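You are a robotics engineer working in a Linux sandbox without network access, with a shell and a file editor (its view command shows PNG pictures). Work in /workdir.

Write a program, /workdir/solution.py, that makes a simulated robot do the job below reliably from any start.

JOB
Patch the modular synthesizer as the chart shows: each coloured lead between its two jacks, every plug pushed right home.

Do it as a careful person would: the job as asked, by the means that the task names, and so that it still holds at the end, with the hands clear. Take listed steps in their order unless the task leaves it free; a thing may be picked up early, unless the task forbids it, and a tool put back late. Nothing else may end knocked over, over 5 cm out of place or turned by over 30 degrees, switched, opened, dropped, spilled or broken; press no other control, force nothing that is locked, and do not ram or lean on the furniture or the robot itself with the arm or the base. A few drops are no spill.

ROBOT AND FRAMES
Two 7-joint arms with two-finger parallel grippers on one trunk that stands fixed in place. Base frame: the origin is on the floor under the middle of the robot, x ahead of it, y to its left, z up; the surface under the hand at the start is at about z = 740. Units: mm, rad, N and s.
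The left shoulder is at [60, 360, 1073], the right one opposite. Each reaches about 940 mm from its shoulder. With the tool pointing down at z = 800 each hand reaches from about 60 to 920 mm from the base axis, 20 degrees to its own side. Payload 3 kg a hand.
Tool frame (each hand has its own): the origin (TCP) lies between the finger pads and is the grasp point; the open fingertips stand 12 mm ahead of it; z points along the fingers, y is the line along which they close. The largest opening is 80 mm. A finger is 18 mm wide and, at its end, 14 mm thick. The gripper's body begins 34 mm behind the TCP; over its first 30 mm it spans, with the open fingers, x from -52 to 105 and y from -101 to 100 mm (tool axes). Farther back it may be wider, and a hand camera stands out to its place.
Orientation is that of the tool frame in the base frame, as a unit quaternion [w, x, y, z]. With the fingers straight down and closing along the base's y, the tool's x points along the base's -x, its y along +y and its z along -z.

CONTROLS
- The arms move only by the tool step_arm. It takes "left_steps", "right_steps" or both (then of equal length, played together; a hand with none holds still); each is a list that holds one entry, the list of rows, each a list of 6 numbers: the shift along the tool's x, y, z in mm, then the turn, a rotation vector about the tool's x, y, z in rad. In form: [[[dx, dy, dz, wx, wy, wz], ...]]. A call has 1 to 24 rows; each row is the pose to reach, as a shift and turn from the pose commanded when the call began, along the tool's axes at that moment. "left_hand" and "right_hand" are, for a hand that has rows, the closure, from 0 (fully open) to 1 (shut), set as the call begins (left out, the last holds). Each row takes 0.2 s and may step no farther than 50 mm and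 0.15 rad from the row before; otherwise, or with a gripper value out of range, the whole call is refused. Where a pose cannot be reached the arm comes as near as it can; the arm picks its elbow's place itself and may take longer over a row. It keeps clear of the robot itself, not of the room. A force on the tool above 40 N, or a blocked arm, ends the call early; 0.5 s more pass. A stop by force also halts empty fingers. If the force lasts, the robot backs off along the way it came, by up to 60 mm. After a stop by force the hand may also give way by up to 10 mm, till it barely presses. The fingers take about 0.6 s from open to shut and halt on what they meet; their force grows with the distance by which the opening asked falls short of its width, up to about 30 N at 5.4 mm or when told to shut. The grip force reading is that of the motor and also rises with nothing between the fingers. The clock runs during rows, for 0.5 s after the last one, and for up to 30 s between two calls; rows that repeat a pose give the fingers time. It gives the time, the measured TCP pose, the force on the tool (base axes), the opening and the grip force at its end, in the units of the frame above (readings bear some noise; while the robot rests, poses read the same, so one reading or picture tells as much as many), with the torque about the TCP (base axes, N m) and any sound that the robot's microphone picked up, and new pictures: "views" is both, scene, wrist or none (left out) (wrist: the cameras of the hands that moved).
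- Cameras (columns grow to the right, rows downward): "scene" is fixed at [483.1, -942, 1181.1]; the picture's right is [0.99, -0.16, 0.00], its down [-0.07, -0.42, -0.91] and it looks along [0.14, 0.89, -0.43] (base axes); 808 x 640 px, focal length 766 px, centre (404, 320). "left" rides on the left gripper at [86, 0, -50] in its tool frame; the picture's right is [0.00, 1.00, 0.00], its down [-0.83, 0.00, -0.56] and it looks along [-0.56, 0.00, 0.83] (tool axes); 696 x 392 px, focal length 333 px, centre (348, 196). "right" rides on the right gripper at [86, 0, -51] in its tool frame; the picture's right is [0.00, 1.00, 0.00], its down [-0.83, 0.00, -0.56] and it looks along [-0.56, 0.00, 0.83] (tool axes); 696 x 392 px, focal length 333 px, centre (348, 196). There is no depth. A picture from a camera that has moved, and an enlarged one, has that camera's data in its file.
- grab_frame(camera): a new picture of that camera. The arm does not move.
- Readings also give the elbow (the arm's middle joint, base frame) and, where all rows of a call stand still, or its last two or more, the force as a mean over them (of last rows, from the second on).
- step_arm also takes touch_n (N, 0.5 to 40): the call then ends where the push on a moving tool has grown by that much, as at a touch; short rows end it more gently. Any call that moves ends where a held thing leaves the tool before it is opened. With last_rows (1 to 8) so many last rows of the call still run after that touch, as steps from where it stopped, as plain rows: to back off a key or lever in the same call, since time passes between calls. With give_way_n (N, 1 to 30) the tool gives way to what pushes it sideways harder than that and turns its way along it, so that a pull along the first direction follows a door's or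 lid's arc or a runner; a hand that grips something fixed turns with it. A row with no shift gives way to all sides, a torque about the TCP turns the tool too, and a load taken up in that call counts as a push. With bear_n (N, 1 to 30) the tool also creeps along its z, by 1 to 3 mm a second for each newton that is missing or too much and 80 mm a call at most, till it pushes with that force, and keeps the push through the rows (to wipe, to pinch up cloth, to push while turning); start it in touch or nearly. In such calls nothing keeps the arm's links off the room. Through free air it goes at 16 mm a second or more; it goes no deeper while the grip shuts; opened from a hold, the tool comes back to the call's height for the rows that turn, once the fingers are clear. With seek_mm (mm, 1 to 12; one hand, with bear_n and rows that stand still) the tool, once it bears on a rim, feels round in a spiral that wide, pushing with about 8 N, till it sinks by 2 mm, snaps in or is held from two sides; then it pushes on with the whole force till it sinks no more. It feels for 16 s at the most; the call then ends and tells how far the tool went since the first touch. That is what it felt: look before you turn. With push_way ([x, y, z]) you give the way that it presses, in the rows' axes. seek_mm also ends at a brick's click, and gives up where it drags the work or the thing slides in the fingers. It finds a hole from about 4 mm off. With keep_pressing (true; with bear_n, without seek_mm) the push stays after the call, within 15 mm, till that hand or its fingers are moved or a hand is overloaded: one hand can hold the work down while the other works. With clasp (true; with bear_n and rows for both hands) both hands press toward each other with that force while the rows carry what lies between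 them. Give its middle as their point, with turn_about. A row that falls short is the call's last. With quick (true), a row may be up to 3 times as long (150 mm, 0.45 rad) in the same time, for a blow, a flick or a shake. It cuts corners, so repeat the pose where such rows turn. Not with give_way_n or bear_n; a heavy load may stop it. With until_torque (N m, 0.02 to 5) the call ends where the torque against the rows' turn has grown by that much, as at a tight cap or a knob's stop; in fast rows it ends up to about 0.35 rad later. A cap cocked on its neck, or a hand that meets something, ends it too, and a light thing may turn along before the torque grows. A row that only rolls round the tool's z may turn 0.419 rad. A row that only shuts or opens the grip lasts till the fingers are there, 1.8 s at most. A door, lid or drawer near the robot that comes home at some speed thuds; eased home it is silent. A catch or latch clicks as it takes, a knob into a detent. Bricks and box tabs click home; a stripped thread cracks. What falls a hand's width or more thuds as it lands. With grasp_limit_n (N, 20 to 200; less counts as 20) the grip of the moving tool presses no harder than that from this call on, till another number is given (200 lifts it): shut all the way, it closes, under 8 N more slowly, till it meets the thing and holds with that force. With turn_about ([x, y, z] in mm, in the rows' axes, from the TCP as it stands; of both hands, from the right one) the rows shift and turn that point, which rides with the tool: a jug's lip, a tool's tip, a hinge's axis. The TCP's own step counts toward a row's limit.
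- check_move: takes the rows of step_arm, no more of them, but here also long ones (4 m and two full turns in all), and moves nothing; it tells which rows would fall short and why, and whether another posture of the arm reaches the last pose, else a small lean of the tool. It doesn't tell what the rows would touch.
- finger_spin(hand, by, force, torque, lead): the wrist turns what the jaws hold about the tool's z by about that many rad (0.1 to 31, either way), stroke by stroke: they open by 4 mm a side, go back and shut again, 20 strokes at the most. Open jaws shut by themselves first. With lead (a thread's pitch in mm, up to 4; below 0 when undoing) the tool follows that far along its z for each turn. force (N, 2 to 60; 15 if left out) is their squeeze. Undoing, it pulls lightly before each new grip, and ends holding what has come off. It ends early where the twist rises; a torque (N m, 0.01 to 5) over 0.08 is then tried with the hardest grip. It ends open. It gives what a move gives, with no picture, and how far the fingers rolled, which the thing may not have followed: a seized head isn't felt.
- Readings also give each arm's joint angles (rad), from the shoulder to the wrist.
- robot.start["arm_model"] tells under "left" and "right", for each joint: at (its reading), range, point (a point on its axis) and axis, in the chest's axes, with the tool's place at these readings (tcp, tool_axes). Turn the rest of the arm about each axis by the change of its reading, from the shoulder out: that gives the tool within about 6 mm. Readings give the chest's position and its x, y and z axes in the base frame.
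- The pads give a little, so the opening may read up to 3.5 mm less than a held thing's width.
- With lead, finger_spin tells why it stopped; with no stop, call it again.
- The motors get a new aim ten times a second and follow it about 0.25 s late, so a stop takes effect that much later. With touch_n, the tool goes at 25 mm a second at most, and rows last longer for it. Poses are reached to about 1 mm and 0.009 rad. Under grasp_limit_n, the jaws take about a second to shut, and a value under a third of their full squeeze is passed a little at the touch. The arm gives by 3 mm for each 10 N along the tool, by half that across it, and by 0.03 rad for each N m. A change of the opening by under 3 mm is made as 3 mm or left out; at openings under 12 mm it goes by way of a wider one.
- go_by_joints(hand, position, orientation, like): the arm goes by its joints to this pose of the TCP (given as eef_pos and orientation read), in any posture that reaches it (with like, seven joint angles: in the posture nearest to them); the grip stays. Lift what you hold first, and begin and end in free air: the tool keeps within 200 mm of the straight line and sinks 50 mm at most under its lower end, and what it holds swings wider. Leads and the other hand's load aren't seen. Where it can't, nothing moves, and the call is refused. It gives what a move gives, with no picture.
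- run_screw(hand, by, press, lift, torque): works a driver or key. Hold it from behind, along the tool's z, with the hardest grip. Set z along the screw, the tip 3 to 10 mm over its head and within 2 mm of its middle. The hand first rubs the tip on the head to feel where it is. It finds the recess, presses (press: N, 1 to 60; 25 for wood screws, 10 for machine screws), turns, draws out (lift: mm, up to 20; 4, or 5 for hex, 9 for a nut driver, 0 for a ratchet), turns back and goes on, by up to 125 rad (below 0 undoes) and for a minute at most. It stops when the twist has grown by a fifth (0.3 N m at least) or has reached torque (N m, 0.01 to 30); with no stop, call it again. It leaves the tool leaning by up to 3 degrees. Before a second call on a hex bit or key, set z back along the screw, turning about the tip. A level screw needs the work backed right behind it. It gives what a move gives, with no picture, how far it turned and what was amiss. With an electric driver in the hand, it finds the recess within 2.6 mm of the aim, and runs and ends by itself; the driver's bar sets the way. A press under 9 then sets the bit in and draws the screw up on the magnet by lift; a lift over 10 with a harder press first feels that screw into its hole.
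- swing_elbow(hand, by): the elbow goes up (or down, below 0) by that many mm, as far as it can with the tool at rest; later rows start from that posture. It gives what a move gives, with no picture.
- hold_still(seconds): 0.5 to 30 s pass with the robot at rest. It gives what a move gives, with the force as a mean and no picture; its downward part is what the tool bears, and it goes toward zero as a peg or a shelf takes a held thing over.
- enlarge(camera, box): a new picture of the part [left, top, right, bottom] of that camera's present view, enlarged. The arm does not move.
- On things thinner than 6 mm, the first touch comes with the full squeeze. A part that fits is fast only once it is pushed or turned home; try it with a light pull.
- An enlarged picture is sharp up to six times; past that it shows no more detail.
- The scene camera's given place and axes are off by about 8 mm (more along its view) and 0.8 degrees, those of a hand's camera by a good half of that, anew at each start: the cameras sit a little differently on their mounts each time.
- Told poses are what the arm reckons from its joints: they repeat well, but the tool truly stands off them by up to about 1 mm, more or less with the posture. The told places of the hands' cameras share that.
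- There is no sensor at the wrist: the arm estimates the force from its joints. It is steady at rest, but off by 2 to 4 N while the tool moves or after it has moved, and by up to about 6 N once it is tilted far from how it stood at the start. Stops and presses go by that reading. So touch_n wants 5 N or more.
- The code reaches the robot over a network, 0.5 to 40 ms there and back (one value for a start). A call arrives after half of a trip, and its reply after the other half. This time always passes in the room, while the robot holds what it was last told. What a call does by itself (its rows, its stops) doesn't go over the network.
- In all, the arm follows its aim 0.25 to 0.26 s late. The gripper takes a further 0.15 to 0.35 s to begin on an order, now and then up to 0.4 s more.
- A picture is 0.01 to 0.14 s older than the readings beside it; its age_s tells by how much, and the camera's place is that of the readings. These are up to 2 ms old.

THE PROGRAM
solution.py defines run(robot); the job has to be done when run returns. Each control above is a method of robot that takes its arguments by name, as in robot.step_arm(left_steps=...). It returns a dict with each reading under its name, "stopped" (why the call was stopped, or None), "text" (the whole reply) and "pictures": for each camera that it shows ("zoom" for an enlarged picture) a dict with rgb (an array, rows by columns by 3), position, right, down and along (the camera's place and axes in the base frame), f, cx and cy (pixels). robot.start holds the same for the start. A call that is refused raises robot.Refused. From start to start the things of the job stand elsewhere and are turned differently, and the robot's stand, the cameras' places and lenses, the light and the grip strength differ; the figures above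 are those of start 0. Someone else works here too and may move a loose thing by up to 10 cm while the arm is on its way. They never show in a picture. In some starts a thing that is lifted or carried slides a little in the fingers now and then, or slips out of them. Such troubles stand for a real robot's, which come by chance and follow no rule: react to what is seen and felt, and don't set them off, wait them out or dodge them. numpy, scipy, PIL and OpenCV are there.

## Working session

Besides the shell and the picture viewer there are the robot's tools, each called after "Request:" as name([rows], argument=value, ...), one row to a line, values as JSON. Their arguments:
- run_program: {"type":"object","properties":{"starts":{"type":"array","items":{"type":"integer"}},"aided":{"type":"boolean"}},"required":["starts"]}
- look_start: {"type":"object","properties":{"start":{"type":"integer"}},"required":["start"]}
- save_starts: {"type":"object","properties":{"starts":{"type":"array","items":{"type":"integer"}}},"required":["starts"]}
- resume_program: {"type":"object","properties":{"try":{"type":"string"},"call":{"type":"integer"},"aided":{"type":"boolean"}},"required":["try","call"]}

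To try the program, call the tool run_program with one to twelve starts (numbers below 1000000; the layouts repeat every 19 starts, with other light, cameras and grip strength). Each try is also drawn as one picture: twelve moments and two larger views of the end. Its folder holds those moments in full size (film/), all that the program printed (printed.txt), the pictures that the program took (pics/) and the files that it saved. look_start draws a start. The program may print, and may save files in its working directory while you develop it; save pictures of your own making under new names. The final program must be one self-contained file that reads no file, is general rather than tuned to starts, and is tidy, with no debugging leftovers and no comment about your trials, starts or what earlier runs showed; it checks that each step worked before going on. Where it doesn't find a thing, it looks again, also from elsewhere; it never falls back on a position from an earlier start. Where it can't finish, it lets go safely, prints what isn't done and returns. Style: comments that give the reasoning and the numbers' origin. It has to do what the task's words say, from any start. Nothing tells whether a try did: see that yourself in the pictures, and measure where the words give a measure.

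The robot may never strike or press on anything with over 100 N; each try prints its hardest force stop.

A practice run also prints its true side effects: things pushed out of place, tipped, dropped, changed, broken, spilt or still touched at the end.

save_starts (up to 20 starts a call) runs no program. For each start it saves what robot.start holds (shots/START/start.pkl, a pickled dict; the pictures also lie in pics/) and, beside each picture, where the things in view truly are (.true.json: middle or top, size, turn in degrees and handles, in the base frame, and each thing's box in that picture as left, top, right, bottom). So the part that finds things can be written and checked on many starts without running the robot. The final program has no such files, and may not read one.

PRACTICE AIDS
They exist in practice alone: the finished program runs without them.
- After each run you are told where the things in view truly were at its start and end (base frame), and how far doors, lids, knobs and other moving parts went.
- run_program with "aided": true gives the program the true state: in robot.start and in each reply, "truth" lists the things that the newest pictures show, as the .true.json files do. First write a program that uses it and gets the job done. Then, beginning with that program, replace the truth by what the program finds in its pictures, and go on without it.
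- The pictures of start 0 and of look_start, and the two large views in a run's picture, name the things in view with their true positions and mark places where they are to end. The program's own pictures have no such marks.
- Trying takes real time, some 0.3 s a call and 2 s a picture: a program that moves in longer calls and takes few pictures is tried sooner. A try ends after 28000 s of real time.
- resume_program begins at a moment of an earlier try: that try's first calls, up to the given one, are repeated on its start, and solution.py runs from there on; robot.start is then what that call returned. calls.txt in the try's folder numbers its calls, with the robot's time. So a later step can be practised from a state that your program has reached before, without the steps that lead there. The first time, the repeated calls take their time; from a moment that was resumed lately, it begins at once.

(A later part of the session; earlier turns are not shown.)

```bash
cd /workdir; cat src/h_job.py | sed -n 520,930p
```

```text
        return None

    def rake(self, colour, sleeve):
        """Sweep a plug away from the case with shut fingers, where open ones have no room."""
        arms, panel = self.arms, self.panel
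        # They come down behind the nearest stretch of the lead that is 40 mm off the case.
        points = np.vstack([panel.local(self.scene.on_table[colour]), [sleeve] * 10])
        too_near = np.maximum(points[:, 0] - CASE_X[0] + 40, 0)
        costs = np.linalg.norm(points - sleeve, axis=1) + 9 * too_near
        x, y, _ = np.median(points[np.argsort(costs)[:10]], axis=0)
        start = panel.place([min(x + 20, CASE_X[0] - 24), y, FINGERTIP + 2 - CASE_HEIGHT])
        end = panel.place([CASE_X[0] - 115, sleeve[1], 0])
        # Leaning back, the gripper's body stays off the case and its camera off the table.
        hand, axes = "left" if start[1] > 0 else "right", upright(panel.yaw, -15)
        self.park(OTHER[hand])
        arms.go(hand, start + [-20, 0, 170], axes, opening=0)
        arms.go(hand, start + 70 * UP, speed=90)
        arms.touch_down(hand, start)
        arms.go(hand, arms.pose(hand)[0] - 20 * panel.axes[:, 0], speed=25, touch_n=9)
        arms.go(hand, at_height(end, arms.pose(hand)[0][2] + 0.5), speed=25, touch_n=9)
        arms.go(hand, arms.pose(hand)[0] + [10, 0, 10], speed=40)
        self.rise(hand, panel.z + 195)

    # ------------------------------------------------------------------------ handing over

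    def hand_over(self, giver, colour):
        """The other hand takes the plug from behind. Returns its pose in that hand."""
        arms, inserter, anchor = self.arms, OTHER[giver], self.anchor(colour)
        if anchor is None:
            point = np.array([min(self.panel.origin[0] - 130, 540), 0.0, self.panel.table + HANG])
        else:
            # In front of the plug that is in, and near enough for the cord to stay slack.
            point = self.panel.place([-115, JACK_XY[anchor, 1] + 40 * SIDE[giver], 140])
            point[1] = SIDE[giver] * min(SIDE[giver] * point[1], 100)
            arms.go(giver, arms.pose(giver)[0] + [15, 0, 130], speed=150)
        outward = SIDE[giver] * unit(np.cross(UP, point))  # square to the way from the trunk
        sine, cosine = np.sin(np.radians(OFFER_TILT)), np.cos(np.radians(OFFER_TILT))
        way, normal = outward * sine - UP * cosine, outward * cosine + UP * sine
        offer = np.stack([way, np.cross(way, normal), -normal], 1)
        take = np.stack([normal, np.cross(way, normal), way], 1) @ turn("y", TAKE_LEAN)
        meant = np.array([GIVER_COVER - 9, 0, FINGERTIP - BODY_RADIUS])  # its front, in the giver
        arms.unwind(giver, point - offer @ meant, offer)
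        offered = arms.pose(giver)
        expected = Plug(meant, [1, 0, 0]).carried_by(offered)

        # Two views with one orientation: what is left of the mount's error then nearly cancels.
        views = []
        for side in (-100, 100):
            place = expected.front + take @ [0, side * np.sign(take[0, 1]), -125]
            arms.go(inserter, place, take, opening=32)
            views.append(arms.look(inserter, expected.middle, 90))

        def doubts(plug):  # the jaws centre the plug; it can only slide or swing between them
            seen = plug.seen_from(offered)
            return [*(seen.front - meant) / [8, 2.5, 4], *seen.way[1:] / [0.05, 0.25]]

        guesses = [Plug(meant + [slid, 0, 0], [1, 0, swung]).carried_by(offered)
                   for slid in (0, 5, -5) for swung in (0, 0.25)]
        plug = max((fit_plug(views, colour, guess, doubts, 5.0) for guess in guesses),
                   key=lambda plug: plug.match)
        cover = plug.seen_from(offered).front[0] + 9
        log("    offered", round(plug.match, 2), plug.seen_from(offered).front, plug.seen_from(offered).way * 57)
        if plug.match < 0.5 or cover > 14.5 or plug.way @ way < np.cos(np.radians(20)):
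            raise Trouble(f"the {colour} plug does not sit right in the {giver} hand")

        # The pads then touch the body from 5 mm ahead of the TCP, 7 mm to either side.
        back = max(cover, GIVER_COVER) + FINGER_GAP + 7
        place = plug.front - back * plug.way - 5 * take[:, 2]
        arms.go(inserter, place - 45 * way + 15 * normal)  # from above: the cord droops below
        arms.go(inserter, place - 8 * way + 3 * normal, speed=60)
        arms.go(inserter, place, speed=20, touch_n=8)
        held = plug.seen_from(arms.pose(inserter))
        width = arms.grip(inserter, 0)
        if not 8.5 < width < 12.0 or held.front[2] > 31:
            arms.grip(inserter, 32)
            arms.go(inserter, place - 100 * way)
            raise Trouble(f"the {inserter} hand did not get the {colour} plug")
        self.holder = inserter
        arms.grip(giver, 30)
        arms.go(giver, arms.pose(giver)[0] + 100 * normal + 50 * way, speed=120)
        self.park(giver)
        return Plug(held.front * [1, 0, 1], held.way * [1, 0, 1])

    # ------------------------------------------------------------------------ plugging in

    def trail(self, hand, colour, jack, held):
        """Bring the first plug over its jack so that the second lies down where a giver gets it."""
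        arms, target = self.arms, self.panel.jacks[jack]
        aim = wrap(heading(self.landing(colour, jack).front - target) - 180)
        aim = np.clip(aim - stray(hand, self.curl[colour]), -50, 50)
        twist = -SIDE[hand] * 180 + aim + 15 * (self.whim(colour) - self.whim(colour))
        way, axes = level(180 + aim), self.insertion_axes(hand, jack, twist, held.way)
        if axes is None:
            raise Trouble(f"the {hand} hand can't reach the {colour} jack")
        # Set down farther out than the cord reaches, the second plug is dragged the last bit.
        for ahead in range(290, 190, -10):
            start = at_height(target + ahead * way, self.panel.table + HANG)
            if (start[0] > TABLE_FRONT and start[1] < arms.wall - 170
                    and SIDE[hand] * start[1] > -170 and arms.spare_reach(hand, start, axes) > 0):
                break
        arms.go(hand, start, axes, speed=150)
        arms.go(hand, start - 60 * UP - 10 * way, speed=100)
        arms.go(hand, start - 170 * UP - 120 * way, speed=110)
        return axes

    def see_held(self, view, colour, held):
        """The plug's pose in the hand. The jaws centre it; it can only slide or swing in them."""
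        def doubts(plug):
            seen = plug.seen_from(view.tool)
            shift = seen.middle - held.middle
            slid = shift @ held.way
            return [slid / 4, *(shift - slid * held.way) / 0.7, *(seen.way - held.way) / 0.05]

        guesses = [Plug(held.front + slid * held.way, held.way) for slid in (0, 4, -4)]
        fits = [fit_plug([view], colour, guess.carried_by(view.tool), doubts) for guess in guesses]
        plug = max(fits, key=lambda plug: plug.match)
        if plug.match < 0.4 and self.arms.opening(view.hand) < 8:
            raise Trouble(f"the {colour} plug is no longer in the hand")
        return plug.seen_from(view.tool) if plug.match > 0.4 else held

    def see_jack(self, view, jack):
        """The jack's place by its own ring, else by the rings round it, else by the panel's fit."""
        jacks = self.panel.jacks
        offsets = {index: view.on_plane(pixel, self.panel.z) - jacks[index]
                   for index, pixel in zip(*sight_jacks(view, self.panel))
                   if index not in self.seated}
        return jacks[jack] + offsets.get(jack, np.median(list(offsets.values()) or [0.0], axis=0))

    def insert(self, hand, colour, jack, held, axes):
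        """Put the held plug's pin on the jack by sight, let it find the hole, and push it home."""
        arms = self.arms
        over = 70 * UP - axes @ held.tip  # the pin then passes over the plugs that are in
        arms.go(hand, self.panel.jacks[jack] + over, axes, speed=110)
        panel, self.panel = self.panel, track_panel([arms.look(hand)], self.panel, self.plan)
        target, snaps = self.panel.jacks[jack], arms.count("snap")
        if self.panel is not panel:
            arms.go(hand, target + over, speed=80)
        for attempt in range(3):
            arms.go(hand, target + 16 * UP - axes @ held.tip, axes, speed=80)
            view = arms.look(hand, target + 15 * UP, 130)
            held, target = self.see_held(view, colour, held), self.see_jack(view, jack)
            now = arms.pose(hand)[1]
            arms.go(hand, target + 3 * UP - now @ held.tip, speed=40)
            arms.call("step_arm", **{hand + "_steps": [[[0.0] * 6] * 4]}, bear_n=12,
                      seek_mm=4 + attempt, push_way=(-UP @ now).tolist())
            view = arms.look(hand, target + 10 * UP, 80)
            held = self.see_held(view, colour, held)
            miss = held.carried_by(view.tool).tip - target
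            log("    insert", colour, jack, "snap", arms.count("snap") > snaps, "proud", round(miss[2] + PIN, 2), "off", miss, "match", round(held.match, 2))
            in_hole = -PIN - 4 < miss[2] < -2.5 and np.hypot(*miss[:2]) < 4
            if in_hole or arms.count("snap") > snaps:
                break
            # A pin that seems to be down in the bare panel has swung aside in the fingers.
            if attempt == 2 or miss[2] < -2.5:
                arms.go(hand, arms.pose(hand)[0] + 70 * UP, speed=80)
                raise Trouble(f"the {colour} plug did not go into its jack")
        proud = np.clip(miss[2] + PIN, 0, PIN)
        force = HOME_FORCE if arms.count("snap") > snaps else 24  # all that the pads pass on
        arms.press(hand, force, proud + 3, arms.force(hand))
        arms.grip(hand, 19)
        self.holder = None
        self.seated.add(jack)
        self.relaid = 0
        log("NOTE pressed", arms.count("snap") > snaps)
        if arms.count("snap") == snaps:
            self.doubt = True
            self.press_home(hand, target, min(proud, 5))
        self.rise(hand, self.panel.z + 195)

    def press_home(self, hand, jack_place, proud):
        """Push on a standing plug's shoulder, fingers shut round its sleeve: that can't slide."""
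        arms = self.arms
        axes = upright(heading(-arms.pose(hand)[1][:, 0]))
        place = jack_place + (max(proud, 0) + BODY + FINGERTIP + 1.5) * UP
        arms.go(hand, place, axes, speed=60, opening=19)
        unloaded = arms.force(hand)
        arms.grip(hand, 0)
        arms.press(hand, 30, proud + 6, unloaded)
        arms.grip(hand, 19)
        log("NOTE home", arms.heard[-1:])

    def free_cord(self, jack, colour, view):
        """If the view shows another lead's cord pinched under a plug, sweep it out from there.

        Shut fingers do that beside the plug, where their cranks, 22 by 56 mm, pass its neighbours.
        """
        arms, place = self.arms, self.panel.jacks[jack] + CORD_RADIUS * UP
        pixels = np.argwhere(view.mask() > view.mask(colour))[:, ::-1]
        stretch = cord_near(view.on_plane(pixels, place[2]), place)
        if stretch is None:
            return
        hand, away = "left" if place[1] > 0 else "right", np.cross(UP, stretch[1])
        away *= np.sign(away @ (stretch[0] - place))
        log("NOTE pinched", stretch[0] - place, away)
        for along, facing in itertools.product((stretch[1], -stretch[1]), (1, -1)):
            start = place + 19 * along - 20 * away + FINGERTIP * UP
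            axes = upright(heading(facing * along))
            offsets = np.abs((self.panel.jacks[list(self.seated)] - start - 13 * away) @ axes)
            if (np.all(np.any(offsets[:, :2] > [11 + 6, 28 + 13 + 6], axis=1))
                    and arms.spare_reach(hand, start, axes) > 0):
                self.park(OTHER[hand])
                arms.go(hand, start + [-30, 0, 150], axes, opening=0)
                arms.go(hand, start + 45 * UP, speed=90)
                if not arms.go(hand, start, speed=25, touch_n=8):
                    arms.go(hand, start + 26 * away, speed=20, touch_n=8)
                    snap("swept")
                self.rise(hand, self.panel.z + 130)
                return

    def reach_over(self, jack):
        """Bring the nearer hand over a plug that is in, fingers open. Returns it and its axes."""
        arms, target = self.arms, self.panel.jacks[jack]
        hand = "left" if target[1] > 0 else "right"
        axes = self.insertion_axes(hand, jack, -SIDE[hand] * 180, turn("y", -TAKE_LEAN)[:, 2])
        if axes is None:
            raise Trouble("no hand reaches the jack")
        self.park(OTHER[hand])
        arms.go(hand, target + [-30, 0, 170], axes, opening=22)
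        arms.go(hand, target + 75 * UP - 5 * axes[:, 2], speed=100)
        return hand, axes

    def unplug(self, colour, jack):
        """Pull a lead's one plug out again and lift it. Returns the hand and the plug in it."""
        arms, target = self.arms, self.panel.jacks[jack]
        hand, axes = self.reach_over(jack)
        place = target + (GIVER_COVER + FINGER_GAP + 7) * UP - 5 * axes[:, 2]
        arms.go(hand, place, speed=25, touch_n=10)
        held = Plug(target, -UP).seen_from(arms.pose(hand))
        self.doubt = True  # till it is known whether the plug is in or out
        if not 8.5 < arms.grip(hand, 0) < 12.5:
            raise Trouble(f"the {colour} plug could not be gripped in its jack")
        # With more than this, the pads slide off the plug and the case begins to lift.
        if arms.go(hand, place + 30 * UP, speed=15, touch_n=16) or arms.opening(hand) < 8.5:
            self.tight.add(jack)
            raise Trouble(f"the {colour} plug sits too tight to be pulled out")
        self.holder, self.doubt = hand, False
        self.seated.discard(jack)
        self.lift(hand)
        return hand, held

    def check_plugs(self):
        """Look at the plugs that are in: from behind, where no cord hangs, then from the front.

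        One that is out is to be done again, one that stands proud is pressed home.
        """
        unsure = {jack: colour for colour, pair in self.chart.items()
                  for jack in pair if jack in self.seated}
        loose, shown = [], dict.fromkeys(unsure, 0.0)
        for pose in (((50, 150, 130), 180, 5), ((-50, 150, 130), 0, 0), ((20, 200, 130), 110, 5)):
            for view in self.look_from(*pose, self.panel) if unsure else ():
                for jack in [jack for jack in unsure if SIDE[view.hand] * JACK_XY[jack, 1] > -30]:
                    colour, place = unsure[jack], self.see_jack(view, jack)
                    close = self.arms.look(view.hand, place + 15 * UP, 90)
                    plug = fit_standing(close, colour, place)
                    axis = place + np.arange(4.0, BODY)[:, None] * UP
                    shown[jack] = max(shown[jack], close.sample(close.mask(colour), axis).mean())
                    log("    check", jack, colour, round(plug.match, 2), plug.front - place, round(shown[jack], 2))
                    if plug.match > 0.6:
                        del unsure[jack]
                        if plug.front[2] - self.panel.z > 2.0:
                            loose.append((jack, colour, place, plug.front[2] - self.panel.z, close))
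        out = {jack for jack in unsure if shown[jack] < 0.4}
        self.seated -= out
        self.doubt = False
        for jack, colour, place, proud, view in loose:
            self.free_cord(jack, colour, view)
            hand = self.reach_over(jack)[0]
            self.press_home(hand, place, proud)
            self.rise(hand, self.panel.z + 195)
        self.checked = not out and not loose

    # ------------------------------------------------------------------------ the whole

    def advance(self, colours):
        """One round: plug one plug in, or lay one lead where that will be possible."""
        begun = [colour for colour in colours if self.anchor(colour) is not None]
        colours = begun[:1] or colours
        self.survey(colours)
        self.arms.roll_back()
        colour, grasp, jack = self.choose(colours)
        self.colour, anchor = colour, self.anchor(colour)
        self.tries[colour] += 1
        log("ROUND", colour, "anchor", anchor, "jack", jack, grasp and (grasp.hand, grasp.point, round(heading(grasp.way)), grasp.skew, bool(grasp.plug)), "pinned", self.pinned(colour))
        sleeve = self.along_case(colour)
        if grasp is None and sleeve is not None and (self.relaid < 3 or anchor in self.tight):
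            self.relaid += 1
            return self.rake(colour, sleeve)
        if grasp is None and (anchor is None or anchor in self.tight):
            raise Trouble(f"the {colour} lead lies nowhere that a hand can take it")
        if grasp is None:
            # The loose plug is out of reach: begin the lead again, every other time from scratch.
            jack, anchor = anchor, None
            hand, held = self.unplug(colour, jack)
            self.unplugged[colour] += 1
            if self.unplugged[colour] % 2 == 0:
                return self.lay_out(hand, colour)
        else:
            if anchor is None and jack is not None:
                self.curl[colour] = self.scene.curl(colour, grasp.plug)
            grasp = self.pick(colour, grasp)
            if jack is None:
                self.relaid += 1
                if anchor is None:
                    return self.lay_out(grasp.hand, colour)
                return self.drag_out(colour, grasp)
            hand, held = OTHER[grasp.hand], self.hand_over(grasp.hand, colour)
        if anchor is None:
            axes = self.trail(hand, colour, jack, held)
        else:
            axes = self.insertion_axes(hand, jack, self.cord_heading(hand, jack, anchor), held.way)
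            if axes is None:
                raise Trouble(f"the {hand} hand can't reach the {colour} jack")
        self.insert(hand, colour, jack, held, axes)

    def withdraw(self, hand):
        """Put down what the hand holds, or just open it, and get it up and out of the way."""
        arms = self.arms
        place, axes = arms.pose(hand)
        if hand == self.holder and arms.opening(hand) > 0.7:
            anchor = self.anchor(self.colour)
            if anchor is None and self.colour in self.freed:
                self.lift(hand)
                self.lay_out(hand, self.colour)
            elif anchor is None:  # still caught under the case, which any pull would drag along
                self.put_down(hand, place, axes)
            elif hand == self.grasp.hand:  # back the way it came, which untwists the cord
                if place[2] > self.grasp.place[2] + 130:
                    arms.unwind(hand, self.grasp.place + 130 * UP, self.grasp.axes)
                self.put_down(hand, self.grasp.place, self.grasp.axes)
            else:
                arms.go(hand, at_height(place, max(place[2], self.panel.z + 110)), speed=80)
                ahead = -self.panel.axes[:, 0]
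                arms.unwind(hand, self.panel.jacks[anchor] + 140 * ahead + 110 * UP, upright(0))
                self.put_down(hand, self.panel.jacks[anchor] + 205 * ahead, upright(0))
        elif place[2] < 1130:
            if arms.opening(hand) > 0.7:
                arms.grip(hand, max(arms.opening(hand), 20))
            back = place - 50 * axes[:, 2]
            with contextlib.suppress(Trouble):  # at the end of its reach it falls short
                arms.go(hand, back, speed=80)
            arms.go(hand, arms.within_reach(hand, at_height(back, max(place[2] + 30, 1000))))
        self.park(hand)

    def recover(self):
        """Free both hands and park them: the empty one first, as it may be in the other's way."""
        for hand in sorted(HANDS, key=lambda hand: hand == self.holder):
            for _ in range(3):
                try:
                    self.withdraw(hand)
                    break
                except (Trouble, self.arms.robot.Refused) as trouble:
                    log("TROUBLE in recovery", trouble)
                    print(f"While freeing the {hand} hand, {trouble}.")
                    self.holder = None if hand == self.holder else self.holder
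        self.holder = None

    def left_to_do(self):
        return [colour for colour in self.chart if self.open_jacks(colour)]

    def attempt(self, step, *arguments):
        """Do a step and return True, or else say what went wrong and free the hands."""
        try:
            step(*arguments)
            return True
        except (Trouble, self.arms.robot.Refused) as trouble:
            log("TROUBLE", trouble)
            snap("trouble")
            print(f"Trying anew, as {trouble}.")
            self.recover()
            return False

    def patch(self):
        """Work through the leads, and stop once a look at all plugs finds nothing to put right."""
        for _ in range(ROUNDS):
            colours = [colour for colour in self.left_to_do()
                       if self.tries[colour] < TRIES_PER_LEAD]
            pops = self.arms.count("pop")
            if self.doubt or (not colours and not self.checked):
                self.attempt(self.check_plugs)
            elif not colours:
                return
            else:
                self.checked = False
                if self.attempt(self.advance, colours):
                    self.missed.clear()
            self.doubt |= self.arms.count("pop") > pops

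    def run(self):
        for step in (self.find_panel, self.find_chart):
            if not any(self.attempt(step) for _ in range(3)):
                print("Not done: no lead is patched.")
                return
        log("PANEL", self.panel.origin, self.panel.yaw, {h: (m[:3], np.degrees(m[3:])) for h, m in self.arms.mount.items()})
        self.patch()
        self.recover()
        log("WALL", self.arms.wall)
        if self.left_to_do():
            print(f"Not done: the {' and the '.join(self.left_to_do())} lead.")
        else:
            print("All leads are patched." if self.checked else "Not done: a plug may stand proud.")


def run(robot):
    Job(robot).run()
```

```bash
cd /workdir; cat src/a_head.py src/f_hands.py
```

```text
"""Patch the modular synthesizer as its chart shows.

A plug lies on the table but has to go in upright, between neighbours 34 mm away, and only a hand
that holds it from behind has room for that. So one hand (the giver) picks the plug up by its front
end and holds it out, and the other (the inserter) takes it along its axis and pushes it home.

Lengths are in mm, forces in N and angles in degrees; places are in the base frame unless said.
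"""
import contextlib
import itertools

import cv2
import numpy as np
from scipy.optimize import least_squares
from scipy.spatial import cKDTree
from scipy.spatial.transform import Rotation

# The synthesizer, from the middle of its front row of jacks: x to its back, y to its left.
# The jacks stand on a 34 mm grid in two rows 36 mm apart, each in a dark ring.
JACKS = {
    "SEQ CLOCK": (0, 187), "SEQ GATE": (0, 153), "SEQ PITCH": (36, 187),
    "OSC PITCH": (36, 119), "OSC SINE": (36, 85), "OSC RAMP": (0, 85),
    "ENV GATE": (0, 51), "ENV OUT": (36, 17), "LFO SINE": (0, -17), "LFO SQUARE": (36, -51),
    "FILTER IN": (36, -85), "FILTER CUTOFF": (0, -85), "FILTER OUT": (0, -119),
    "AMP LEVEL": (36, -153), "AMP OUT": (36, -187), "AMP IN": (0, -187),
}
JACK_XY = np.array(list(JACKS.values()), float)
RING_RADIUS = 6.2
CASE_X, CASE_Y, CASE_HEIGHT, KNOBS_X = (-24.0, 112.0), 218.0, 52.0, 95.0
TABLE_Z = 740.0  # from the task; the panel's measured height refines it
TABLE_FRONT = 345.0  # the table begins at this x at the latest

# A plug, measured back from the front face of its body: pin ahead, then body, sleeve and cord.
PIN, BODY, SLEEVE = 14.0, 26.0, 10.0
BODY_RADIUS, CORD_RADIUS, CORD_LENGTH = 5.45, 2.0, 296.0
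HUES = {"red": 0, "orange": 24, "yellow": 47, "green": 138, "blue": 222, "purple": 270}

HANDS = ("left", "right")
OTHER = {"left": "right", "right": "left"}
SIDE = {"left": 1.0, "right": -1.0}
UP = np.array([0.0, 0.0, 1.0])
DOWN = np.diag([-1.0, 1.0, -1.0])  # fingers down, camera toward the robot


class Trouble(Exception):
    """A step did not work; the caller looks again and tries anew."""


# ---------------------------------------------------------------------------- geometry

def unit(v):
    v = np.asarray(v, float)
    return v / np.maximum(np.linalg.norm(v, axis=-1, keepdims=True), 1e-9)


def turn(axis, degrees):
    return Rotation.from_euler(axis, degrees, degrees=True).as_matrix()


def from_rotvec(vector):
    return Rotation.from_rotvec(vector).as_matrix()


def to_rotvec(matrix):
    return Rotation.from_matrix(matrix).as_rotvec()


def heading(v):
    return np.degrees(np.arctan2(v[1], v[0]))


def level(degrees):
    """The level unit vector with this heading."""
    return turn("z", degrees)[:, 0]


def wrap(degrees):
    return (degrees + 180.0) % 360.0 - 180.0


def at_height(point, z):
    return np.array([point[0], point[1], z], float)


def upright(yaw, lean=0.0):
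    """Fingers down, turned by yaw; a lean of 34 makes the hand's camera look straight down."""
    return turn("z", yaw) @ turn("y", lean) @ DOWN


# ---------------------------------------------------------------------------- the arms

FINGERTIP = 12.0  # ahead of the TCP
ELBOW_ROOM = 150.0  # to be kept from the wall: the arm is up to 110 mm thick on that side of it
HOME_FORCE = 18.0  # takes a plug that has snapped in to its stop; it slides in the pads at about 23


def hand_boxes(opening):
    """The gripper as boxes (low, high) in tool axes: fingers, their cranks, body, box, camera."""
    gap = opening / 2
    boxes = [((-9, gap, -12), (9, gap + 14, 12)), ((-11, gap + 4, -36), (11, gap + 28, -8))]
    boxes += [((low[0], -high[1], low[2]), (high[0], -low[1], high[2])) for low, high in boxes]
    boxes += [((-24, -101, -46), (24, 101, -34)), ((-33, -103, -110), (33, 103, -46)),
              ((-52, -22, -110), (-30, 22, -48)), ((68, -17, -70), (106, 17, -34))]
    return np.array(boxes, float)


UNDERSIDE = np.vstack([np.linspace((x, low[1], high[2]), (x, high[1], high[2]), 25)
                       for low, high in hand_boxes(40) for x in np.linspace(low[0], high[0], 5)])


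class Chain:
    """One arm's joints, from the robot's model of it."""

    def __init__(self, start, hand):
        model = start["arm_model"][hand]
        self.home, self.limits = np.array(model["at"]), np.transpose(model["range"])
        self.points = np.vstack([model["point"], model["tcp"]]) + start["chest position"]
        self.hinges, self.axes = unit(model["axis"]), np.transpose(model["tool_axes"])

    def tool(self, angles, joints=7):
        """The tool's place and axes. After 3 joints, the place is the elbow's."""
        place, turned = self.points[0], np.eye(3)
        turns = from_rotvec(self.hinges * (angles - self.home)[:, None])
        for own, link in zip(turns[:joints], np.diff(self.points, axis=0)):
            turned = turned @ own
            place = place + turned @ link
        return place, turned @ self.axes

    def elbow_up(self, place, axes):
        """Joint angles for a pose with the upper arm hardly rolled: the elbow is then up and in."""
        def misses(angles):
            tool = self.tool(angles)
            return [*(tool[0] - place), *300 * to_rotvec(tool[1] @ axes.T), 20 * (angles[2] - 0.25)]

        return least_squares(misses, self.home, bounds=self.limits).x


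class Arms:
    """The robot's controls in terms of poses in the base frame."""

    def __init__(self, robot):
        self.robot, self.state, self.heard = robot, dict(robot.start), []
        self.wall = 500.0  # the y of the wall on the left; taken as near till it has been seen
        self.strain = {}  # for a hand that presses, how far its aim lies beyond where it stands
        self.mount = {hand: np.zeros(6) for hand in HANDS}
        self.gain = {hand: np.ones(3) for hand in HANDS}
        self.lens = {hand: self.view(hand, robot.start["pictures"][hand]) for hand in HANDS}
        self.chain = {hand: Chain(robot.start, hand) for hand in HANDS}
        self.shoulder = {hand: self.chain[hand].points[0] for hand in HANDS}

    def call(self, control, **arguments):
        reply = getattr(self.robot, control)(**arguments)
        self.state.update(reply)
        self.heard += [line for line in reply["text"].splitlines() if line.startswith("heard")]
        return reply

    def count(self, sound):
        """How often this sound has been heard so far."""
        return sum(sound in line for line in self.heard)

    def pose(self, hand):
        w, x, y, z = self.state[hand + "_orientation"]
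        place = np.array(self.state[hand + "_eef_pos"], float)
        return place, Rotation.from_quat([x, y, z, w]).as_matrix()

    def force(self, hand):
        return np.array(self.state[hand + "_wrist_force"], float)

    def opening(self, hand):
        return self.state[hand + "_opening"]

    def view(self, hand, picture):
        solids = [(*self.pose(other), low - 1, high + 1) for other in HANDS
                  for low, high in hand_boxes(self.opening(other))[:7 if other == hand else 8]]
        return View(picture, hand, self.pose(hand), self.mount[hand], self.gain[hand], solids)

    def look(self, hand, at=None, width=None):
        """A picture of the hand's camera; with at, an enlarged one about width mm wide there."""
        if at is None:
            return self.view(hand, self.call("grab_frame", camera=hand)["pictures"][hand])
        lens = self.lens[hand]
        lens.remount(self.mount[hand])
        place, axes = self.pose(hand)
        point = lens.tool[0] + lens.tool[1] @ ((at - place) @ axes)
        depth = max((point - lens.place) @ lens.axes[:, 2], 1.0)
        return self.enlarge(hand, lens.project(point), width * lens.f / depth)

    def enlarge(self, hand, pixel, width):
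        size = np.array(self.lens[hand].rgb.shape[1::-1])
        half = size * np.clip(width / size[0], 1 / 6, 0.95) / 2
        middle = np.clip(pixel, half, size - half)
        box = [int(round(side)) for side in (*(middle - half), *(middle + half))]
        return self.view(hand, self.call("enlarge", camera=hand, box=box)["pictures"]["zoom"])

    def attitude(self, hand, place, axes):
        """An orientation as a tilt from straight down and a twist that the last joint can follow.

        That joint turns 164 degrees either way from where the camera points 45 degrees outward of
        the shoulder, so the twist is counted from there. Also returns how far off that it is.
        """
        sine = np.cross(-UP, axes[:, 2])
        tilt = unit(sine) * np.arctan2(np.linalg.norm(sine), -axes[2, 2])
        twist = heading(-(from_rotvec(tilt).T @ axes)[:, 0])
        middle = heading(place - 207 * axes[:, 2] - self.shoulder[hand]) - 45 * SIDE[hand]
        return tilt, middle + wrap(twist - middle), abs(wrap(twist - middle))

    def spare_reach(self, hand, place, axes):
        """How many mm the pose lies inside the hand's reach; below 0 if it can't be taken.

        From the arm's model: the wrist is 207 mm behind the TCP and 88 mm off the tool's axis, and
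        the elbow lets it be 215 to 719 mm from the shoulder.
        """
        to_flange = place - 207 * axes[:, 2] - self.shoulder[hand]
        outward = unit(to_flange - (to_flange @ axes[:, 2]) * axes[:, 2])
        span = np.linalg.norm(to_flange - 88 * outward)
        return min(712 - span, span - 250, 3 * (156 - self.attitude(hand, place, axes)[2]))

    def within_reach(self, hand, place, axes=None):
        """The place, drawn toward the shoulder as far as the hand needs; axes None keeps them."""
        place, axes = np.array(place, float), self.pose(hand)[1] if axes is None else axes
        while np.linalg.norm(place - 207 * axes[:, 2] - self.shoulder[hand]) > 760:
            place += 10 * unit(self.shoulder[hand] - place)
        return place

    def move(self, goals, speed=200.0, opening=None, **options):
        """Take hands along straight lines to goals, {hand: (place, axes)}; axes None keeps them.

        Returns whether the move was ended by the touch that the options asked for.
        """
        paths, rows = {}, 1.0
        self.relax(*goals)
        for hand, (place, axes) in goals.items():
            start, start_axes = self.pose(hand)
            tilt, twist, _ = self.attitude(hand, start, start_axes)
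            end = self.attitude(hand, place, start_axes if axes is None else axes)
            shift, swing, spin = place - start, end[0] - tilt, end[1] - twist
            if axes is None or abs(wrap(spin)) < 8:
                spin = wrap(spin)
            paths[hand] = (start, shift, tilt, swing, twist, spin)
            rows = max(rows, np.linalg.norm(shift) / (0.2 * speed),
                       np.hypot(np.linalg.norm(swing), np.radians(spin)) / 0.125)
        calls = int(np.ceil(rows / 21))
        count = int(np.ceil(rows / calls))
        # Easing in and out keeps a hanging lead from swinging, and the last picture sharp.
        shares = np.cumsum([0.3, 0.7] + [1.0] * (count - 2) + [0.7, 0.3] if count > 1 else [1.0])
        for part in range(calls):
            steps = {}
            for hand, (start, shift, tilt, swing, twist, spin) in paths.items():
                place, axes = self.pose(hand)
                steps[hand] = [
                    [*(start + s * shift - place) @ axes,
                     *to_rotvec(axes.T @ from_rotvec(tilt + s * swing) @ upright(twist + s * spin))]
                    for s in (part + shares / shares[-1]) / calls]
            if self.step(steps, opening, **options):
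                return True
            if "left" in goals and self.state["left_elbow"][1] > max(self.wall - ELBOW_ROOM, 400):
                self.call("swing_elbow", hand="left", by=150)  # up is also in
        for hand, (place, _) in goals.items():
            if np.linalg.norm(self.pose(hand)[0] - place) > 15:
                raise Trouble(f"the {hand} hand fell short of its goal")
        return False

    def step(self, steps, opening=None, pressing=False, **options):
        """Play rows, {hand: rows}. Returns whether they were ended by a touch that was expected."""
        for hand, rows in steps.items():
            options[hand + "_steps"] = [np.array(rows, float).tolist()]
            if opening is not None:
                options[hand + "_hand"] = float(1 - opening / 80)
        stopped = self.call("step_arm", **options)["stopped"]
        # Hard on hard, a touch can peak at the force limit before it is felt.
        if stopped and not ("force on the tool" in stopped and (pressing or "touch_n" in options)):
            raise Trouble(f"a move was {stopped}")
        return bool(stopped)

    def go(self, hand, place, axes=None, **options):
        return self.move({hand: (np.array(place, float), axes)}, **options)

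    def by_joints(self, hand, place, axes, angles):
        """Go to a pose by the joints, in the posture nearest to angles. Returns whether it did."""
        x, y, z, w = Rotation.from_matrix(axes).as_quat()
        try:
            reply = self.call("go_by_joints", hand=hand, position=list(place),
                              orientation=[w, x, y, z], like=list(angles))
        except self.robot.Refused:
            log("NOTE refused")
            return False
        if reply["stopped"]:
            raise Trouble(f"a move was {reply['stopped']}")
        return True

    def unwind(self, hand, place, axes):
        """Go to a pose with the elbow up: a straight move that tilts the hand swings it outward."""
        self.relax(hand)
        start, goal = self.state[hand + "_joint angles"], self.chain[hand].elbow_up(place, axes)
        lowest = min(self.pose(hand)[0][2], place[2]) - 20
        elbow_y = [self.chain[hand].tool(angles, 3)[0][1] for angles in np.linspace(start, goal, 9)]
        if max(elbow_y) > max(self.wall - ELBOW_ROOM, elbow_y[0] + 20, elbow_y[-1] + 20):
            self.go(hand, place, axes, speed=150)
            return
        if self.by_joints(hand, place, axes, goal):
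            return
        # A long way round for the wrist may be refused whole, yet be taken in parts.
        for angles in np.linspace(start, goal, 4)[1:3]:
            between = self.chain[hand].tool(angles)
            if between[0][2] > lowest:
                self.by_joints(hand, *between, angles)
        if not self.by_joints(hand, place, axes, goal):
            self.go(hand, place, axes, speed=150)

    def roll_back(self):
        """Turn the left shoulder back if a straight move has rolled it over.

        Its first and third joints line up when the upper arm is upright, so there they can turn
        against each other without swinging the elbow out to the wall.
        """
        roll = self.state["left_joint angles"][0]
        if roll < 1.5:
            return
        # Both postures have the fingers pointing down, over 300 mm above the table.
        for angles in np.array([(roll, 0, 0.2 - roll, 1.9, 0, 1.24, 0.25),
                                (0.1, 0.15, 0.1, 1.9, 0, 1.09, 0.25)]):
            self.by_joints("left", *self.chain["left"].tool(angles), angles)

    def touch_down(self, hand, place):
        """Down to a place just above something hard, and slowly on; either part ends at a touch."""
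        if not (self.go(hand, place + 2.5 * UP, speed=18, touch_n=6)
                or self.go(hand, place - 1.5 * UP, speed=4, touch_n=6)):
            self.strain[hand] = min(place[2] - 1.5 - self.pose(hand)[0][2], 0) * UP

    def grip(self, hand, opening):
        self.relax(hand)
        for _ in range(3):
            with contextlib.suppress(Trouble):  # a jolt as the pads meet something halts them
                self.step({hand: [np.zeros(6)] * 2}, opening)
                break
        return self.opening(hand)

    def press(self, hand, force, travel, unloaded):
        """Push straight down till the force has grown by that much from its unloaded reading.

        The push ends early if the hand sinks by more than travel, and stays till the hand is next
        moved. The arm gives about 1 mm to 2 N, but aslant, and the side force that comes of it
        would jam a plug; so each step also goes a little with the side force.
        """
        start, axes = self.pose(hand)
        aim, snaps = start + self.strain.get(hand, 0), self.count("snap")
        for _ in range(25):
            load = self.force(hand) - unloaded
            missing = (force if self.count("snap") == snaps else HOME_FORCE) - load[2]
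            if missing < 0 or start[2] - self.pose(hand)[0][2] > travel:
                break
            shift = np.append(0.2 * load[:2], -np.clip((14 - load[2]) / 3, 1.5, 3.5))
            self.strain.pop(hand, None)  # a stop by force takes the strain away
            if self.step({hand: [[*shift @ axes, 0, 0, 0]] * 2}, pressing=True):
                break
            aim += shift
            self.strain[hand] = aim - self.pose(hand)[0]

    def relax(self, *hands):
        for hand in set(hands) & set(self.strain):
            back = -self.strain.pop(hand) @ self.pose(hand)[1]
            self.step({hand: [[*share * back, 0, 0, 0] for share in (0.5, 1.0)]})
```

```bash
cd /workdir; cat src/b_view.py src/e_plug.py src/g_scene.py; ls runs | tail -20
```

```text
# ---------------------------------------------------------------------------- pictures

class View:
    """A picture of a hand's camera, with the camera's place corrected by its mounting error."""

    def __init__(self, picture, hand, tool, mount, gain, solids=()):
        self.rgb = np.asarray(picture["rgb"]).astype(np.float32) / np.float32(gain)
        self.f = picture["f"]
        self.centre = np.array([picture["cx"], picture["cy"]]) - 0.5  # in array indices
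        self.told_place = np.array(picture["position"], float)
        self.told_axes = np.array([picture[k] for k in ("right", "down", "along")], float).T
        self.hand, self.tool, self.solids = hand, tool, solids
        self.remount(mount)
        self._colours = None

    def remount(self, mount):
        """mount: the camera's shift (mm) and turn (rad) from its told place, in tool axes."""
        axes = self.tool[1]
        self.place = self.told_place + axes @ mount[:3]
        self.axes = from_rotvec(axes @ mount[3:]) @ self.told_axes

    def project(self, points):
        local = (np.asarray(points, float) - self.place) @ self.axes
        return self.centre + self.f * local[..., :2] / np.maximum(local[..., 2:], 1.0)

    def ray(self, pixels):
        local = (np.asarray(pixels, float) - self.centre) / self.f
        return np.concatenate([local, np.ones_like(local[..., :1])], -1) @ self.axes.T

    def on_plane(self, pixels, z):
        ray = self.ray(pixels)
        return self.place + ray * (z - self.place[2]) / np.minimum(ray[..., 2:], -1e-3)

    def inside(self, points, margin=0):
        pixels = self.project(points)
        return np.all((pixels >= margin) & (pixels < np.array(self.rgb.shape[1::-1]) - margin), -1)

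    def shows(self, points):
        """Which points are in the picture and not behind one of the solids (the hands)."""
        shown = self.inside(points, 3)
        for place, axes, low, high in self.solids:
            eye = (self.place - place) @ axes
            way = (points - place) @ axes - eye
            way = np.where(np.abs(way) < 1e-6, 1e-6, way)
            near, far = np.sort([(low - eye) / way, (high - eye) / way], axis=0)
            shown &= np.maximum(near.max(-1), 0.1) > np.minimum(far.min(-1), 1.0)
        return shown

    def sample(self, image, points, outside=0.0):
        """The values of an image of this view at the points' pixels."""
        pixels = np.clip(self.project(points), -9, 9999).astype(np.float32)
        rows = pixels if pixels.ndim == 3 else pixels.reshape(-1, 1, 2)
        values = cv2.remap(image, rows, None, cv2.INTER_LINEAR, borderValue=float(outside))
        return values.reshape(pixels.shape[:-1])

    def brightness(self):
        return np.log(self.rgb.mean(2) + 8.0)

    def mask(self, colour=None):
        """1 where the picture shows this lead colour (any of them if None), else 0."""
        if self._colours is None:
            rgb = cv2.GaussianBlur(self.rgb, (0, 0), 0.6)
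            hue = cv2.cvtColor(rgb, cv2.COLOR_RGB2HSV)[..., 0]
            off = np.abs(wrap(hue[..., None] - np.float32(list(HUES.values()))))
            # Leads are 0.5 to 0.85 saturated; half of that marks their edge. The 12 keeps the
            # grain of dark parts from passing as colour.
            strength = np.ptp(rgb, axis=2) / (rgb.max(2) + 12.0)
            needed = np.float32([0.42, 0.45, 0.42, 0.27, 0.33, 0.25])[off.argmin(2)]
            self._colours = np.where((strength > needed) & (off.min(2) < 25), off.argmin(2), -1)
        if colour is None:
            return np.float32(self._colours >= 0)
        return np.float32(self._colours == list(HUES).index(colour))


def white_balance(rgb):
    """Table and panel fill most of a picture from above, and they are nearly grey."""
    pixels = np.asarray(rgb, float).reshape(-1, 3)
    pixels = pixels[pixels.mean(1) >= np.median(pixels.mean(1))]
    return np.median(pixels / np.maximum(pixels.mean(1, keepdims=True), 1.0), axis=0)


def grid(x_range, y_range, z, step=1.0):
    x, y = np.meshgrid(np.arange(*x_range, step), np.arange(*y_range, step), indexing="ij")
    return np.stack([x, y, np.full_like(x, z, float)], -1)


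def circle(count):
    angles = np.arange(count) * 2 * np.pi / count
    return np.stack([np.cos(angles), np.sin(angles), np.zeros(count)], -1)


# ---------------------------------------------------------------------------- plugs

class Plug:
    """A plug's pose: the middle of its body's front face and the way its pin points."""

    def __init__(self, front, way, match=1.0):
        self.front, self.way, self.match = np.array(front, float), unit(way), match

    @property
    def tip(self):
        return self.front + PIN * self.way

    @property
    def middle(self):
        return self.front - BODY / 2 * self.way

    def seen_from(self, tool):
        return Plug((self.front - tool[0]) @ tool[1], self.way @ tool[1], self.match)

    def carried_by(self, tool):
        return Plug(tool[0] + tool[1] @ self.front, tool[1] @ self.way, self.match)


def outline(eye, plug):
    """Points on a plug's coloured outline as seen from eye, and their outward normals.

    The pin is bare metal and hardly shows against table or panel, so it is left out.
    """
    sight = unit(plug.middle - eye)
    side = unit(np.cross(plug.way, sight))
    ahead = unit(plug.way - (plug.way @ sight) * sight)
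    rim = np.cross(plug.way, side)
    rim *= np.sign(rim @ ahead + 1e-9)
    slant = abs(plug.way @ sight)
    rings = [(back, BODY_RADIUS) for back in np.arange(1.5, BODY - 1, 1.5)]
    hidden = 1.5 + 4.0 * slant / np.sqrt(1.001 - slant ** 2)  # of the sleeve, by the body's edge
    rings += [(BODY + back, 3.7 - 0.13 * back) for back in np.arange(hidden, SLEEVE - 0.9, 1.5)]
    points = [plug.front - back * plug.way + sign * radius * side
              for back, radius in rings for sign in (-1, 1)]
    normals = [sign * side for _ in rings for sign in (-1, 1)]
    for share in (0.1, 0.3, 0.45, 0.55, 0.65, 0.75, 0.82):
        rest = np.sqrt(1 - share ** 2)
        for sign in (-1, 1):
            spoke = BODY_RADIUS * (sign * share * side + rest * rim)
            normal = unit(sign * share * slant * side + rest * ahead)
            if share > 0.4 or plug.way @ sight > 0:  # else the pin is in front of the rim
                points.append(plug.front + spoke)
                normals.append(normal)
            if share > 0.7:  # the shoulder, beside the sleeve
                points.append(plug.front - BODY * plug.way - spoke)
                normals.append(-normal)
    return np.array(points), np.array(normals)


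def find_edges(view, colour, points, normals, reach):
    """How far along each normal (mm) the colour ends, nearest to the point; NaN if it doesn't."""
    pixel = np.linalg.norm(points[0] - view.place) / view.f
    step = pixel / 2
    offsets = np.arange(-np.ceil(reach / step) - 8, np.ceil(reach / step) + 9) * step
    lines = points[:, None] + normals[:, None] * offsets[:, None]
    inside = cv2.blur(view.sample(view.mask(colour), lines), (5, 1))
    ends = (inside[:, :-1] >= 0.5) & (inside[:, 1:] < 0.5) & (np.abs(offsets[1:]) <= reach + pixel)
    end = np.where(ends, np.abs(offsets[1:]), np.inf).argmin(1)
    # The mask's border moves with blur and shade; the steepest change beside it does not.
    channels = [view.sample(np.ascontiguousarray(view.rgb[..., k]), lines) for k in range(3)]
    change = cv2.GaussianBlur(np.linalg.norm(np.diff(channels, axis=2), axis=0), (7, 1), 1.5)
    beside = np.abs(np.arange(change.shape[1]) - end[:, None]) <= 3
    weight = np.where(beside, change, 0) ** 4 + beside * 1e-9
    found = weight @ (offsets[1:] - step / 2) / weight.sum(1)
    return np.where(ends.any(1), found, np.nan)


def fit_plug(views, colour, guess, doubts, reach=4.0):
    """Fit a plug to its outline in the views, starting from guess.

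    doubts(plug) gives what else is known about it, as errors in standard deviations. The result's
    match is the share of the outline in sight that lies on an edge of the colour.
    """
    across = np.linalg.svd(guess.way[None])[2][1:]

    def posed(x):
        return Plug(guess.front + x[:3], guess.way + x[3:5] / 20 @ across)

    x, match = np.zeros(5), 0.0
    for reach in (reach, reach, reach / 2, reach / 2, 1.0, 0.7):
        plug, edges, in_sight = posed(x), [], 0
        for view in views:
            points, normals = outline(view.place, plug)
            shown = view.shows(points + normals)
            in_sight += shown.sum()
            offsets = find_edges(view, colour, points, normals, reach)
            used = shown & np.isfinite(offsets)
            arms = points[used] - plug.front
            edges.append((arms, normals[used], offsets[used]))
        arms, normals, offsets = (np.concatenate(part) for part in zip(*edges))
        if len(offsets) < 8:
            return Plug(guess.front, guess.way, 0.0)

        def misses(x):
            moved = posed(x)
            swing = np.cross(plug.way, moved.way)
            shifts = moved.front - plug.front + np.cross(swing, arms)
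            return (shifts * normals).sum(1) - offsets

        scale = max(reach / 3, 0.2)
        # The last term holds a plug whose ends are out of sight, and so could slide for ever.
        x = least_squares(lambda x: np.concatenate(
            [np.arctan(misses(x) / scale) * scale / 0.3, doubts(posed(x)), x / 30]), x).x
        match = (np.abs(misses(x)) < 0.6).sum() / max(in_sight, 1)
    return Plug(posed(x).front, posed(x).way, match)


def lying_at(z):
    """What is known of a plug that lies on a top at z: it may have one end on a cord."""
    return lambda plug: [(plug.front[2] - z - BODY_RADIUS) / 1.5, plug.way[2] / 0.06]


def fit_standing(view, colour, jack):
    """The plug that stands in the jack at this place; only its height is open."""
    def doubts(plug):
        return [*(plug.front - jack) / [0.3, 0.3, 20.0], *plug.way[:2] / 0.03]

    return max((fit_plug([view], colour, Plug(jack + proud * UP, -UP), doubts, 3.0)
                for proud in (0, 4, 8)), key=lambda plug: plug.match)


def find_plugs(view, colour, z):
    """The plugs of this colour that lie on a top at z, the best match first."""
    corners = view.on_plane([[0, 0], [695, 0], [0, 391], [695, 391]], z)
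    low, high = np.clip([corners.min(0), corners.max(0)], [200, -620, z], [1000, 620, z])
    if min(high[:2] - low[:2]) < 30:
        return []
    points = grid((low[0], high[0]), (low[1], high[1]), z + BODY_RADIUS)
    mask = view.mask(colour)
    thick = cv2.blur(view.sample(mask, points), (7, 7))
    count, labels = cv2.connectedComponents(np.uint8(thick > 0.85))
    plugs = []
    for label in range(1, count):
        blob = points[labels == label]
        if not 8 < len(blob) < 900:
            continue
        shifts = grid((-9, 10), (-9, 10), 0, 1.5).reshape(-1, 1, 3)
        best = (0.0, None)
        for angle in range(0, 360, 8):
            plug = Plug(blob.mean(0) + BODY / 2 * level(angle), level(angle))
            edge, normals = outline(view.place, plug)
            cord = plug.front - np.arange(BODY, BODY + SLEEVE + 6, 2.0)[:, None] * plug.way
            step = (view.sample(mask, edge - 1.8 * normals + shifts)
                    * (1 - view.sample(mask, edge + 1.8 * normals + shifts))).mean(1)
            scores = step * (0.4 + 0.6 * view.sample(mask, cord + shifts).mean(1))
            if scores.max() > best[0]:
                best = (scores.max(), Plug(plug.front + shifts[scores.argmax(), 0], plug.way))
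        if best[0] > 0.55:
            plug = fit_plug([view], colour, best[1], lying_at(z), 2.0)
            plugs.append(Plug(plug.front, plug.way, best[0]))
    return sorted(plugs, key=lambda plug: -plug.match)


def locate_plug(views, colour, expected, floor):
    """The plug that is about where expected, from two views side by side; None if there is none.

    Mostly it lies flat on the floor, but a curled cord can tip it or hold it up in the air.
    """
    def anyhow(plug):
        return [(plug.front[2] - floor - BODY_RADIUS) / 20, plug.way[2] / 0.5]

    best = (0.45, None)
    for height, view in itertools.product((0, 12, 24, 36, 48), views):
        for guess in find_plugs(view, colour, floor + height):
            off = np.linalg.norm((guess.front - expected.front)[:2])
            if off > 20 + height or guess.way @ expected.way < 0.5:
                continue
            tipped = [Plug(guess.front, guess.way + slope * UP) for slope in (0, -0.35, 0.35, -0.8)]
            # A free fit can bend to the pictures, so it has to match better than a flat one.
            fits = [(0.1, fit_plug(views, colour, plug, anyhow)) for plug in tipped]
            if height == 0:
                fits.append((0.0, fit_plug(views, colour, guess, lying_at(floor), 2.0)))
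            for handicap, plug in fits:
                score = plug.match - handicap - off / 200
                if plug.front[2] > floor and score > best[0]:
                    best = (score, plug)
        if best[0] > 0.7:
            break
    return best[1]


# ---------------------------------------------------------------------------- the loose leads

class Scene:
    """What views from above show of the leads: the places each covers, and its lying plugs."""

    def __init__(self, views, panel, begun):
        self.views, self.panel, self.begun = views, panel, begun
        self.on_table, self.on_panel, self._plugs = {}, {}, {}
        for colour in HUES:
            low, high = [], []
            for view in views:
                pixels = np.argwhere(view.mask(colour))[:, ::-1]
                rays = np.array([view.on_plane(pixels, z) for z in
                                 np.linspace(panel.table + CORD_RADIUS, panel.z + CORD_RADIUS, 6)])
                gaps = panel.distance(rays)
                low.append(rays[0][(gaps.min(0) > 3) & panel.in_work_area(rays[0])])
                high.append(rays[-1][gaps[-1] < -16])  # inside the cheeks, which are brown
            self.on_table[colour], self.on_panel[colour] = np.vstack(low), np.vstack(high)

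    def plugs(self, colour):
        """The lead's plugs that lie on the table or the panel, each as it fits best in a view."""
        if colour not in self._plugs:
            panel, distinct = self.panel, []
            found = [plug for view in self.views for plug in find_plugs(view, colour, panel.table)
                     if panel.distance(plug.front) > 0 and panel.in_work_area(plug.front)]
            if self.lies_on_panel(colour):
                found += [plug for view in self.views for plug in find_plugs(view, colour, panel.z)
                          if panel.distance(plug.front) < -16 and plug.match > 0.75]
            for plug in sorted(found, key=lambda plug: -plug.match):
                if all(np.linalg.norm(plug.middle - known.middle) > 18 for known in distinct):
                    distinct.append(plug)
            self._plugs[colour] = distinct[:2]
        return self._plugs[colour]

    def lies_on_panel(self, colour):
        """Whether a loose lead shows on the panel with 100 pixels, which is 30 mm of cord."""
        return colour not in self.begun and len(self.on_panel[colour]) > 100

    def room(self, colour, points):
        """How near the other leads come to the points; more than 40 mm counts as 40."""
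        others = np.vstack([self.on_table[other] for other in HUES if other != colour])
        if len(others) < 5:
            return 40.0
        # The fifth nearest, since single pixels may be grain.
        gaps = cKDTree(others[:, :2]).query(np.atleast_2d(points)[:, :2], 5)[0][:, -1]
        return min(gaps.min(), 40.0)

    def in_own_way(self, colour, grasp):
        """How surely (0 to 1) another part of the same lead lies under or between the fingers."""
        offsets = self.on_table[colour] - grasp.point
        along, across = np.abs(offsets @ grasp.way), np.abs(offsets @ np.cross(UP, grasp.way))
        # Seen aslant, the part itself looks up to 6 mm wider; a plug's pin shows no colour.
        length, own = (10 + PIN, BODY_RADIUS + 6) if grasp.plug else (10, CORD_RADIUS + 5)
        beside = np.sort(across[(along < length) & (across > own)])
        if colour in self.begun or len(beside) <= 12:  # pixels: 3 mm of cord
            return 0.0
        return np.clip((grasp.opening / 2 + 15 - beside[12]) / 4, 0, 1)

    def curl(self, colour, plug):
        """1 if the lead's other plug lies left of where this one points, -1 if right, else 0."""
        return sum(np.sign(np.cross(plug.way, other.middle - plug.middle)[2])
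                   for other in self.plugs(colour) if other is not plug)

    def meets_case(self, colour):
        """Whether the lead comes so close to the case that it may run on underneath."""
        return (self.panel.distance(self.on_table[colour]) < 12).sum() > 3


def find_wall(view, z):
    """The y at which the table ends on the left; a wall stands there, within the elbow's reach."""
    x = view.place[0]  # the camera looks straight down
    points = grid((x - 100, x + 60), (470, 700), z, 2.0)
    profile = np.median(view.sample(view.brightness(), points), axis=0)
    profile = profile[view.inside(points, 2).all(0)]
    steps = np.abs(profile[4:] - profile[:-4])
    return points[0, steps.argmax() + 2 if steps.max() > 0.1 else len(profile) - 1, 1]


def cord_near(points, point):
    """The middle and the way of the stretch of cord within 12 mm of point, or None."""
    near = points[np.linalg.norm(points - point, axis=1) < 12]
    if len(near) < 12:
        return None
    _, spread, ways = np.linalg.svd(near - near.mean(0), full_matrices=False)
    return (near.mean(0), ways[0]) if spread[0] > 1.8 * spread[1] else None


class Grasp:
    """Fingers down round a point of a lead over a floor; the camera's side then points along way.

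    A skew turns the hand away from that. It needs a wider opening, and the closing jaws then turn
    the lead into line. facing is 1 if way points on to the lead's nearer end, else -1.
    """

    def __init__(self, hand, point, way, skew, floor, radius):
        self.hand, self.skew, self.floor = hand, skew, floor
        self.plug, self.back, self.giving, self.by_sleeve = None, None, False, False
        self.point, self.way = np.array(point, float), unit(at_height(way, 0))
        # The hand leans with a tipped plug, up to where its camera comes near the table.
        slope = np.degrees(np.arcsin(way[2]))
        self.axes = upright(heading(-self.way) + skew, np.clip(slope, -15, 15) * (abs(slope) > 6))
        self.opening = 2 * radius + 9.5 + 22 * np.tan(np.radians(abs(skew)))
        z, lowest = point[2] - radius + FINGERTIP, floor + np.abs(self.axes[2]) @ [9, 0, FINGERTIP]
        self.hovers = z > lowest + 3
        z = z if self.hovers else lowest
        self.place = point + self.axes[:, 2] / self.axes[2, 2] * (z - point[2])

    def footprint(self):
        half = self.opening / 2 + 14
        return self.place + grid((-9, 10), (-half, half + 1), 0, 3).reshape(-1, 3) @ self.axes.T


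class PlugGrasp(Grasp):
    """A grasp so far back from a plug's front."""

    def __init__(self, hand, plug, back, facing, skew, floor):
        point = plug.front - back * plug.way
        super().__init__(hand, point, facing * plug.way, skew, floor, BODY_RADIUS)
        self.plug, self.back, self.facing = plug, back, facing
        self.giving = back < BODY / 4  # the rest of the body is left for the other hand
        self.by_sleeve = back > BODY

    def moved_to(self, plug, skew):
        return PlugGrasp(self.hand, plug, self.back, self.facing, skew, self.floor)


class CordGrasp(Grasp):
    """A grasp round the cord; end is the nearest plug, if one was seen."""

    def __init__(self, hand, point, way, skew, floor, end):
        super().__init__(hand, point, way, skew, floor, CORD_RADIUS)
        self.end, self.facing = end, np.copysign(1, (end.middle - point) @ self.way) if end else 1

    def moved_to(self, plug, skew):
        # Held up to 120 mm from its plug, the cord stays slack and the hand off the case.
        back = min(np.linalg.norm(self.end.front - self.point), 70)
        point = at_height(plug.front - back * plug.way, self.point[2])
        return CordGrasp(self.hand, point, self.facing * plug.way, skew, self.floor, plug)
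036_start38
037_start28
038_start30
038_start32
038_start37
038_start40
038_start45
038_start47
038_start49
038_start50
038_start52
038_start55
038_start57
038_start67
039_start32
039_start37
039_start40
039_start45
039_start50
039_start57
```

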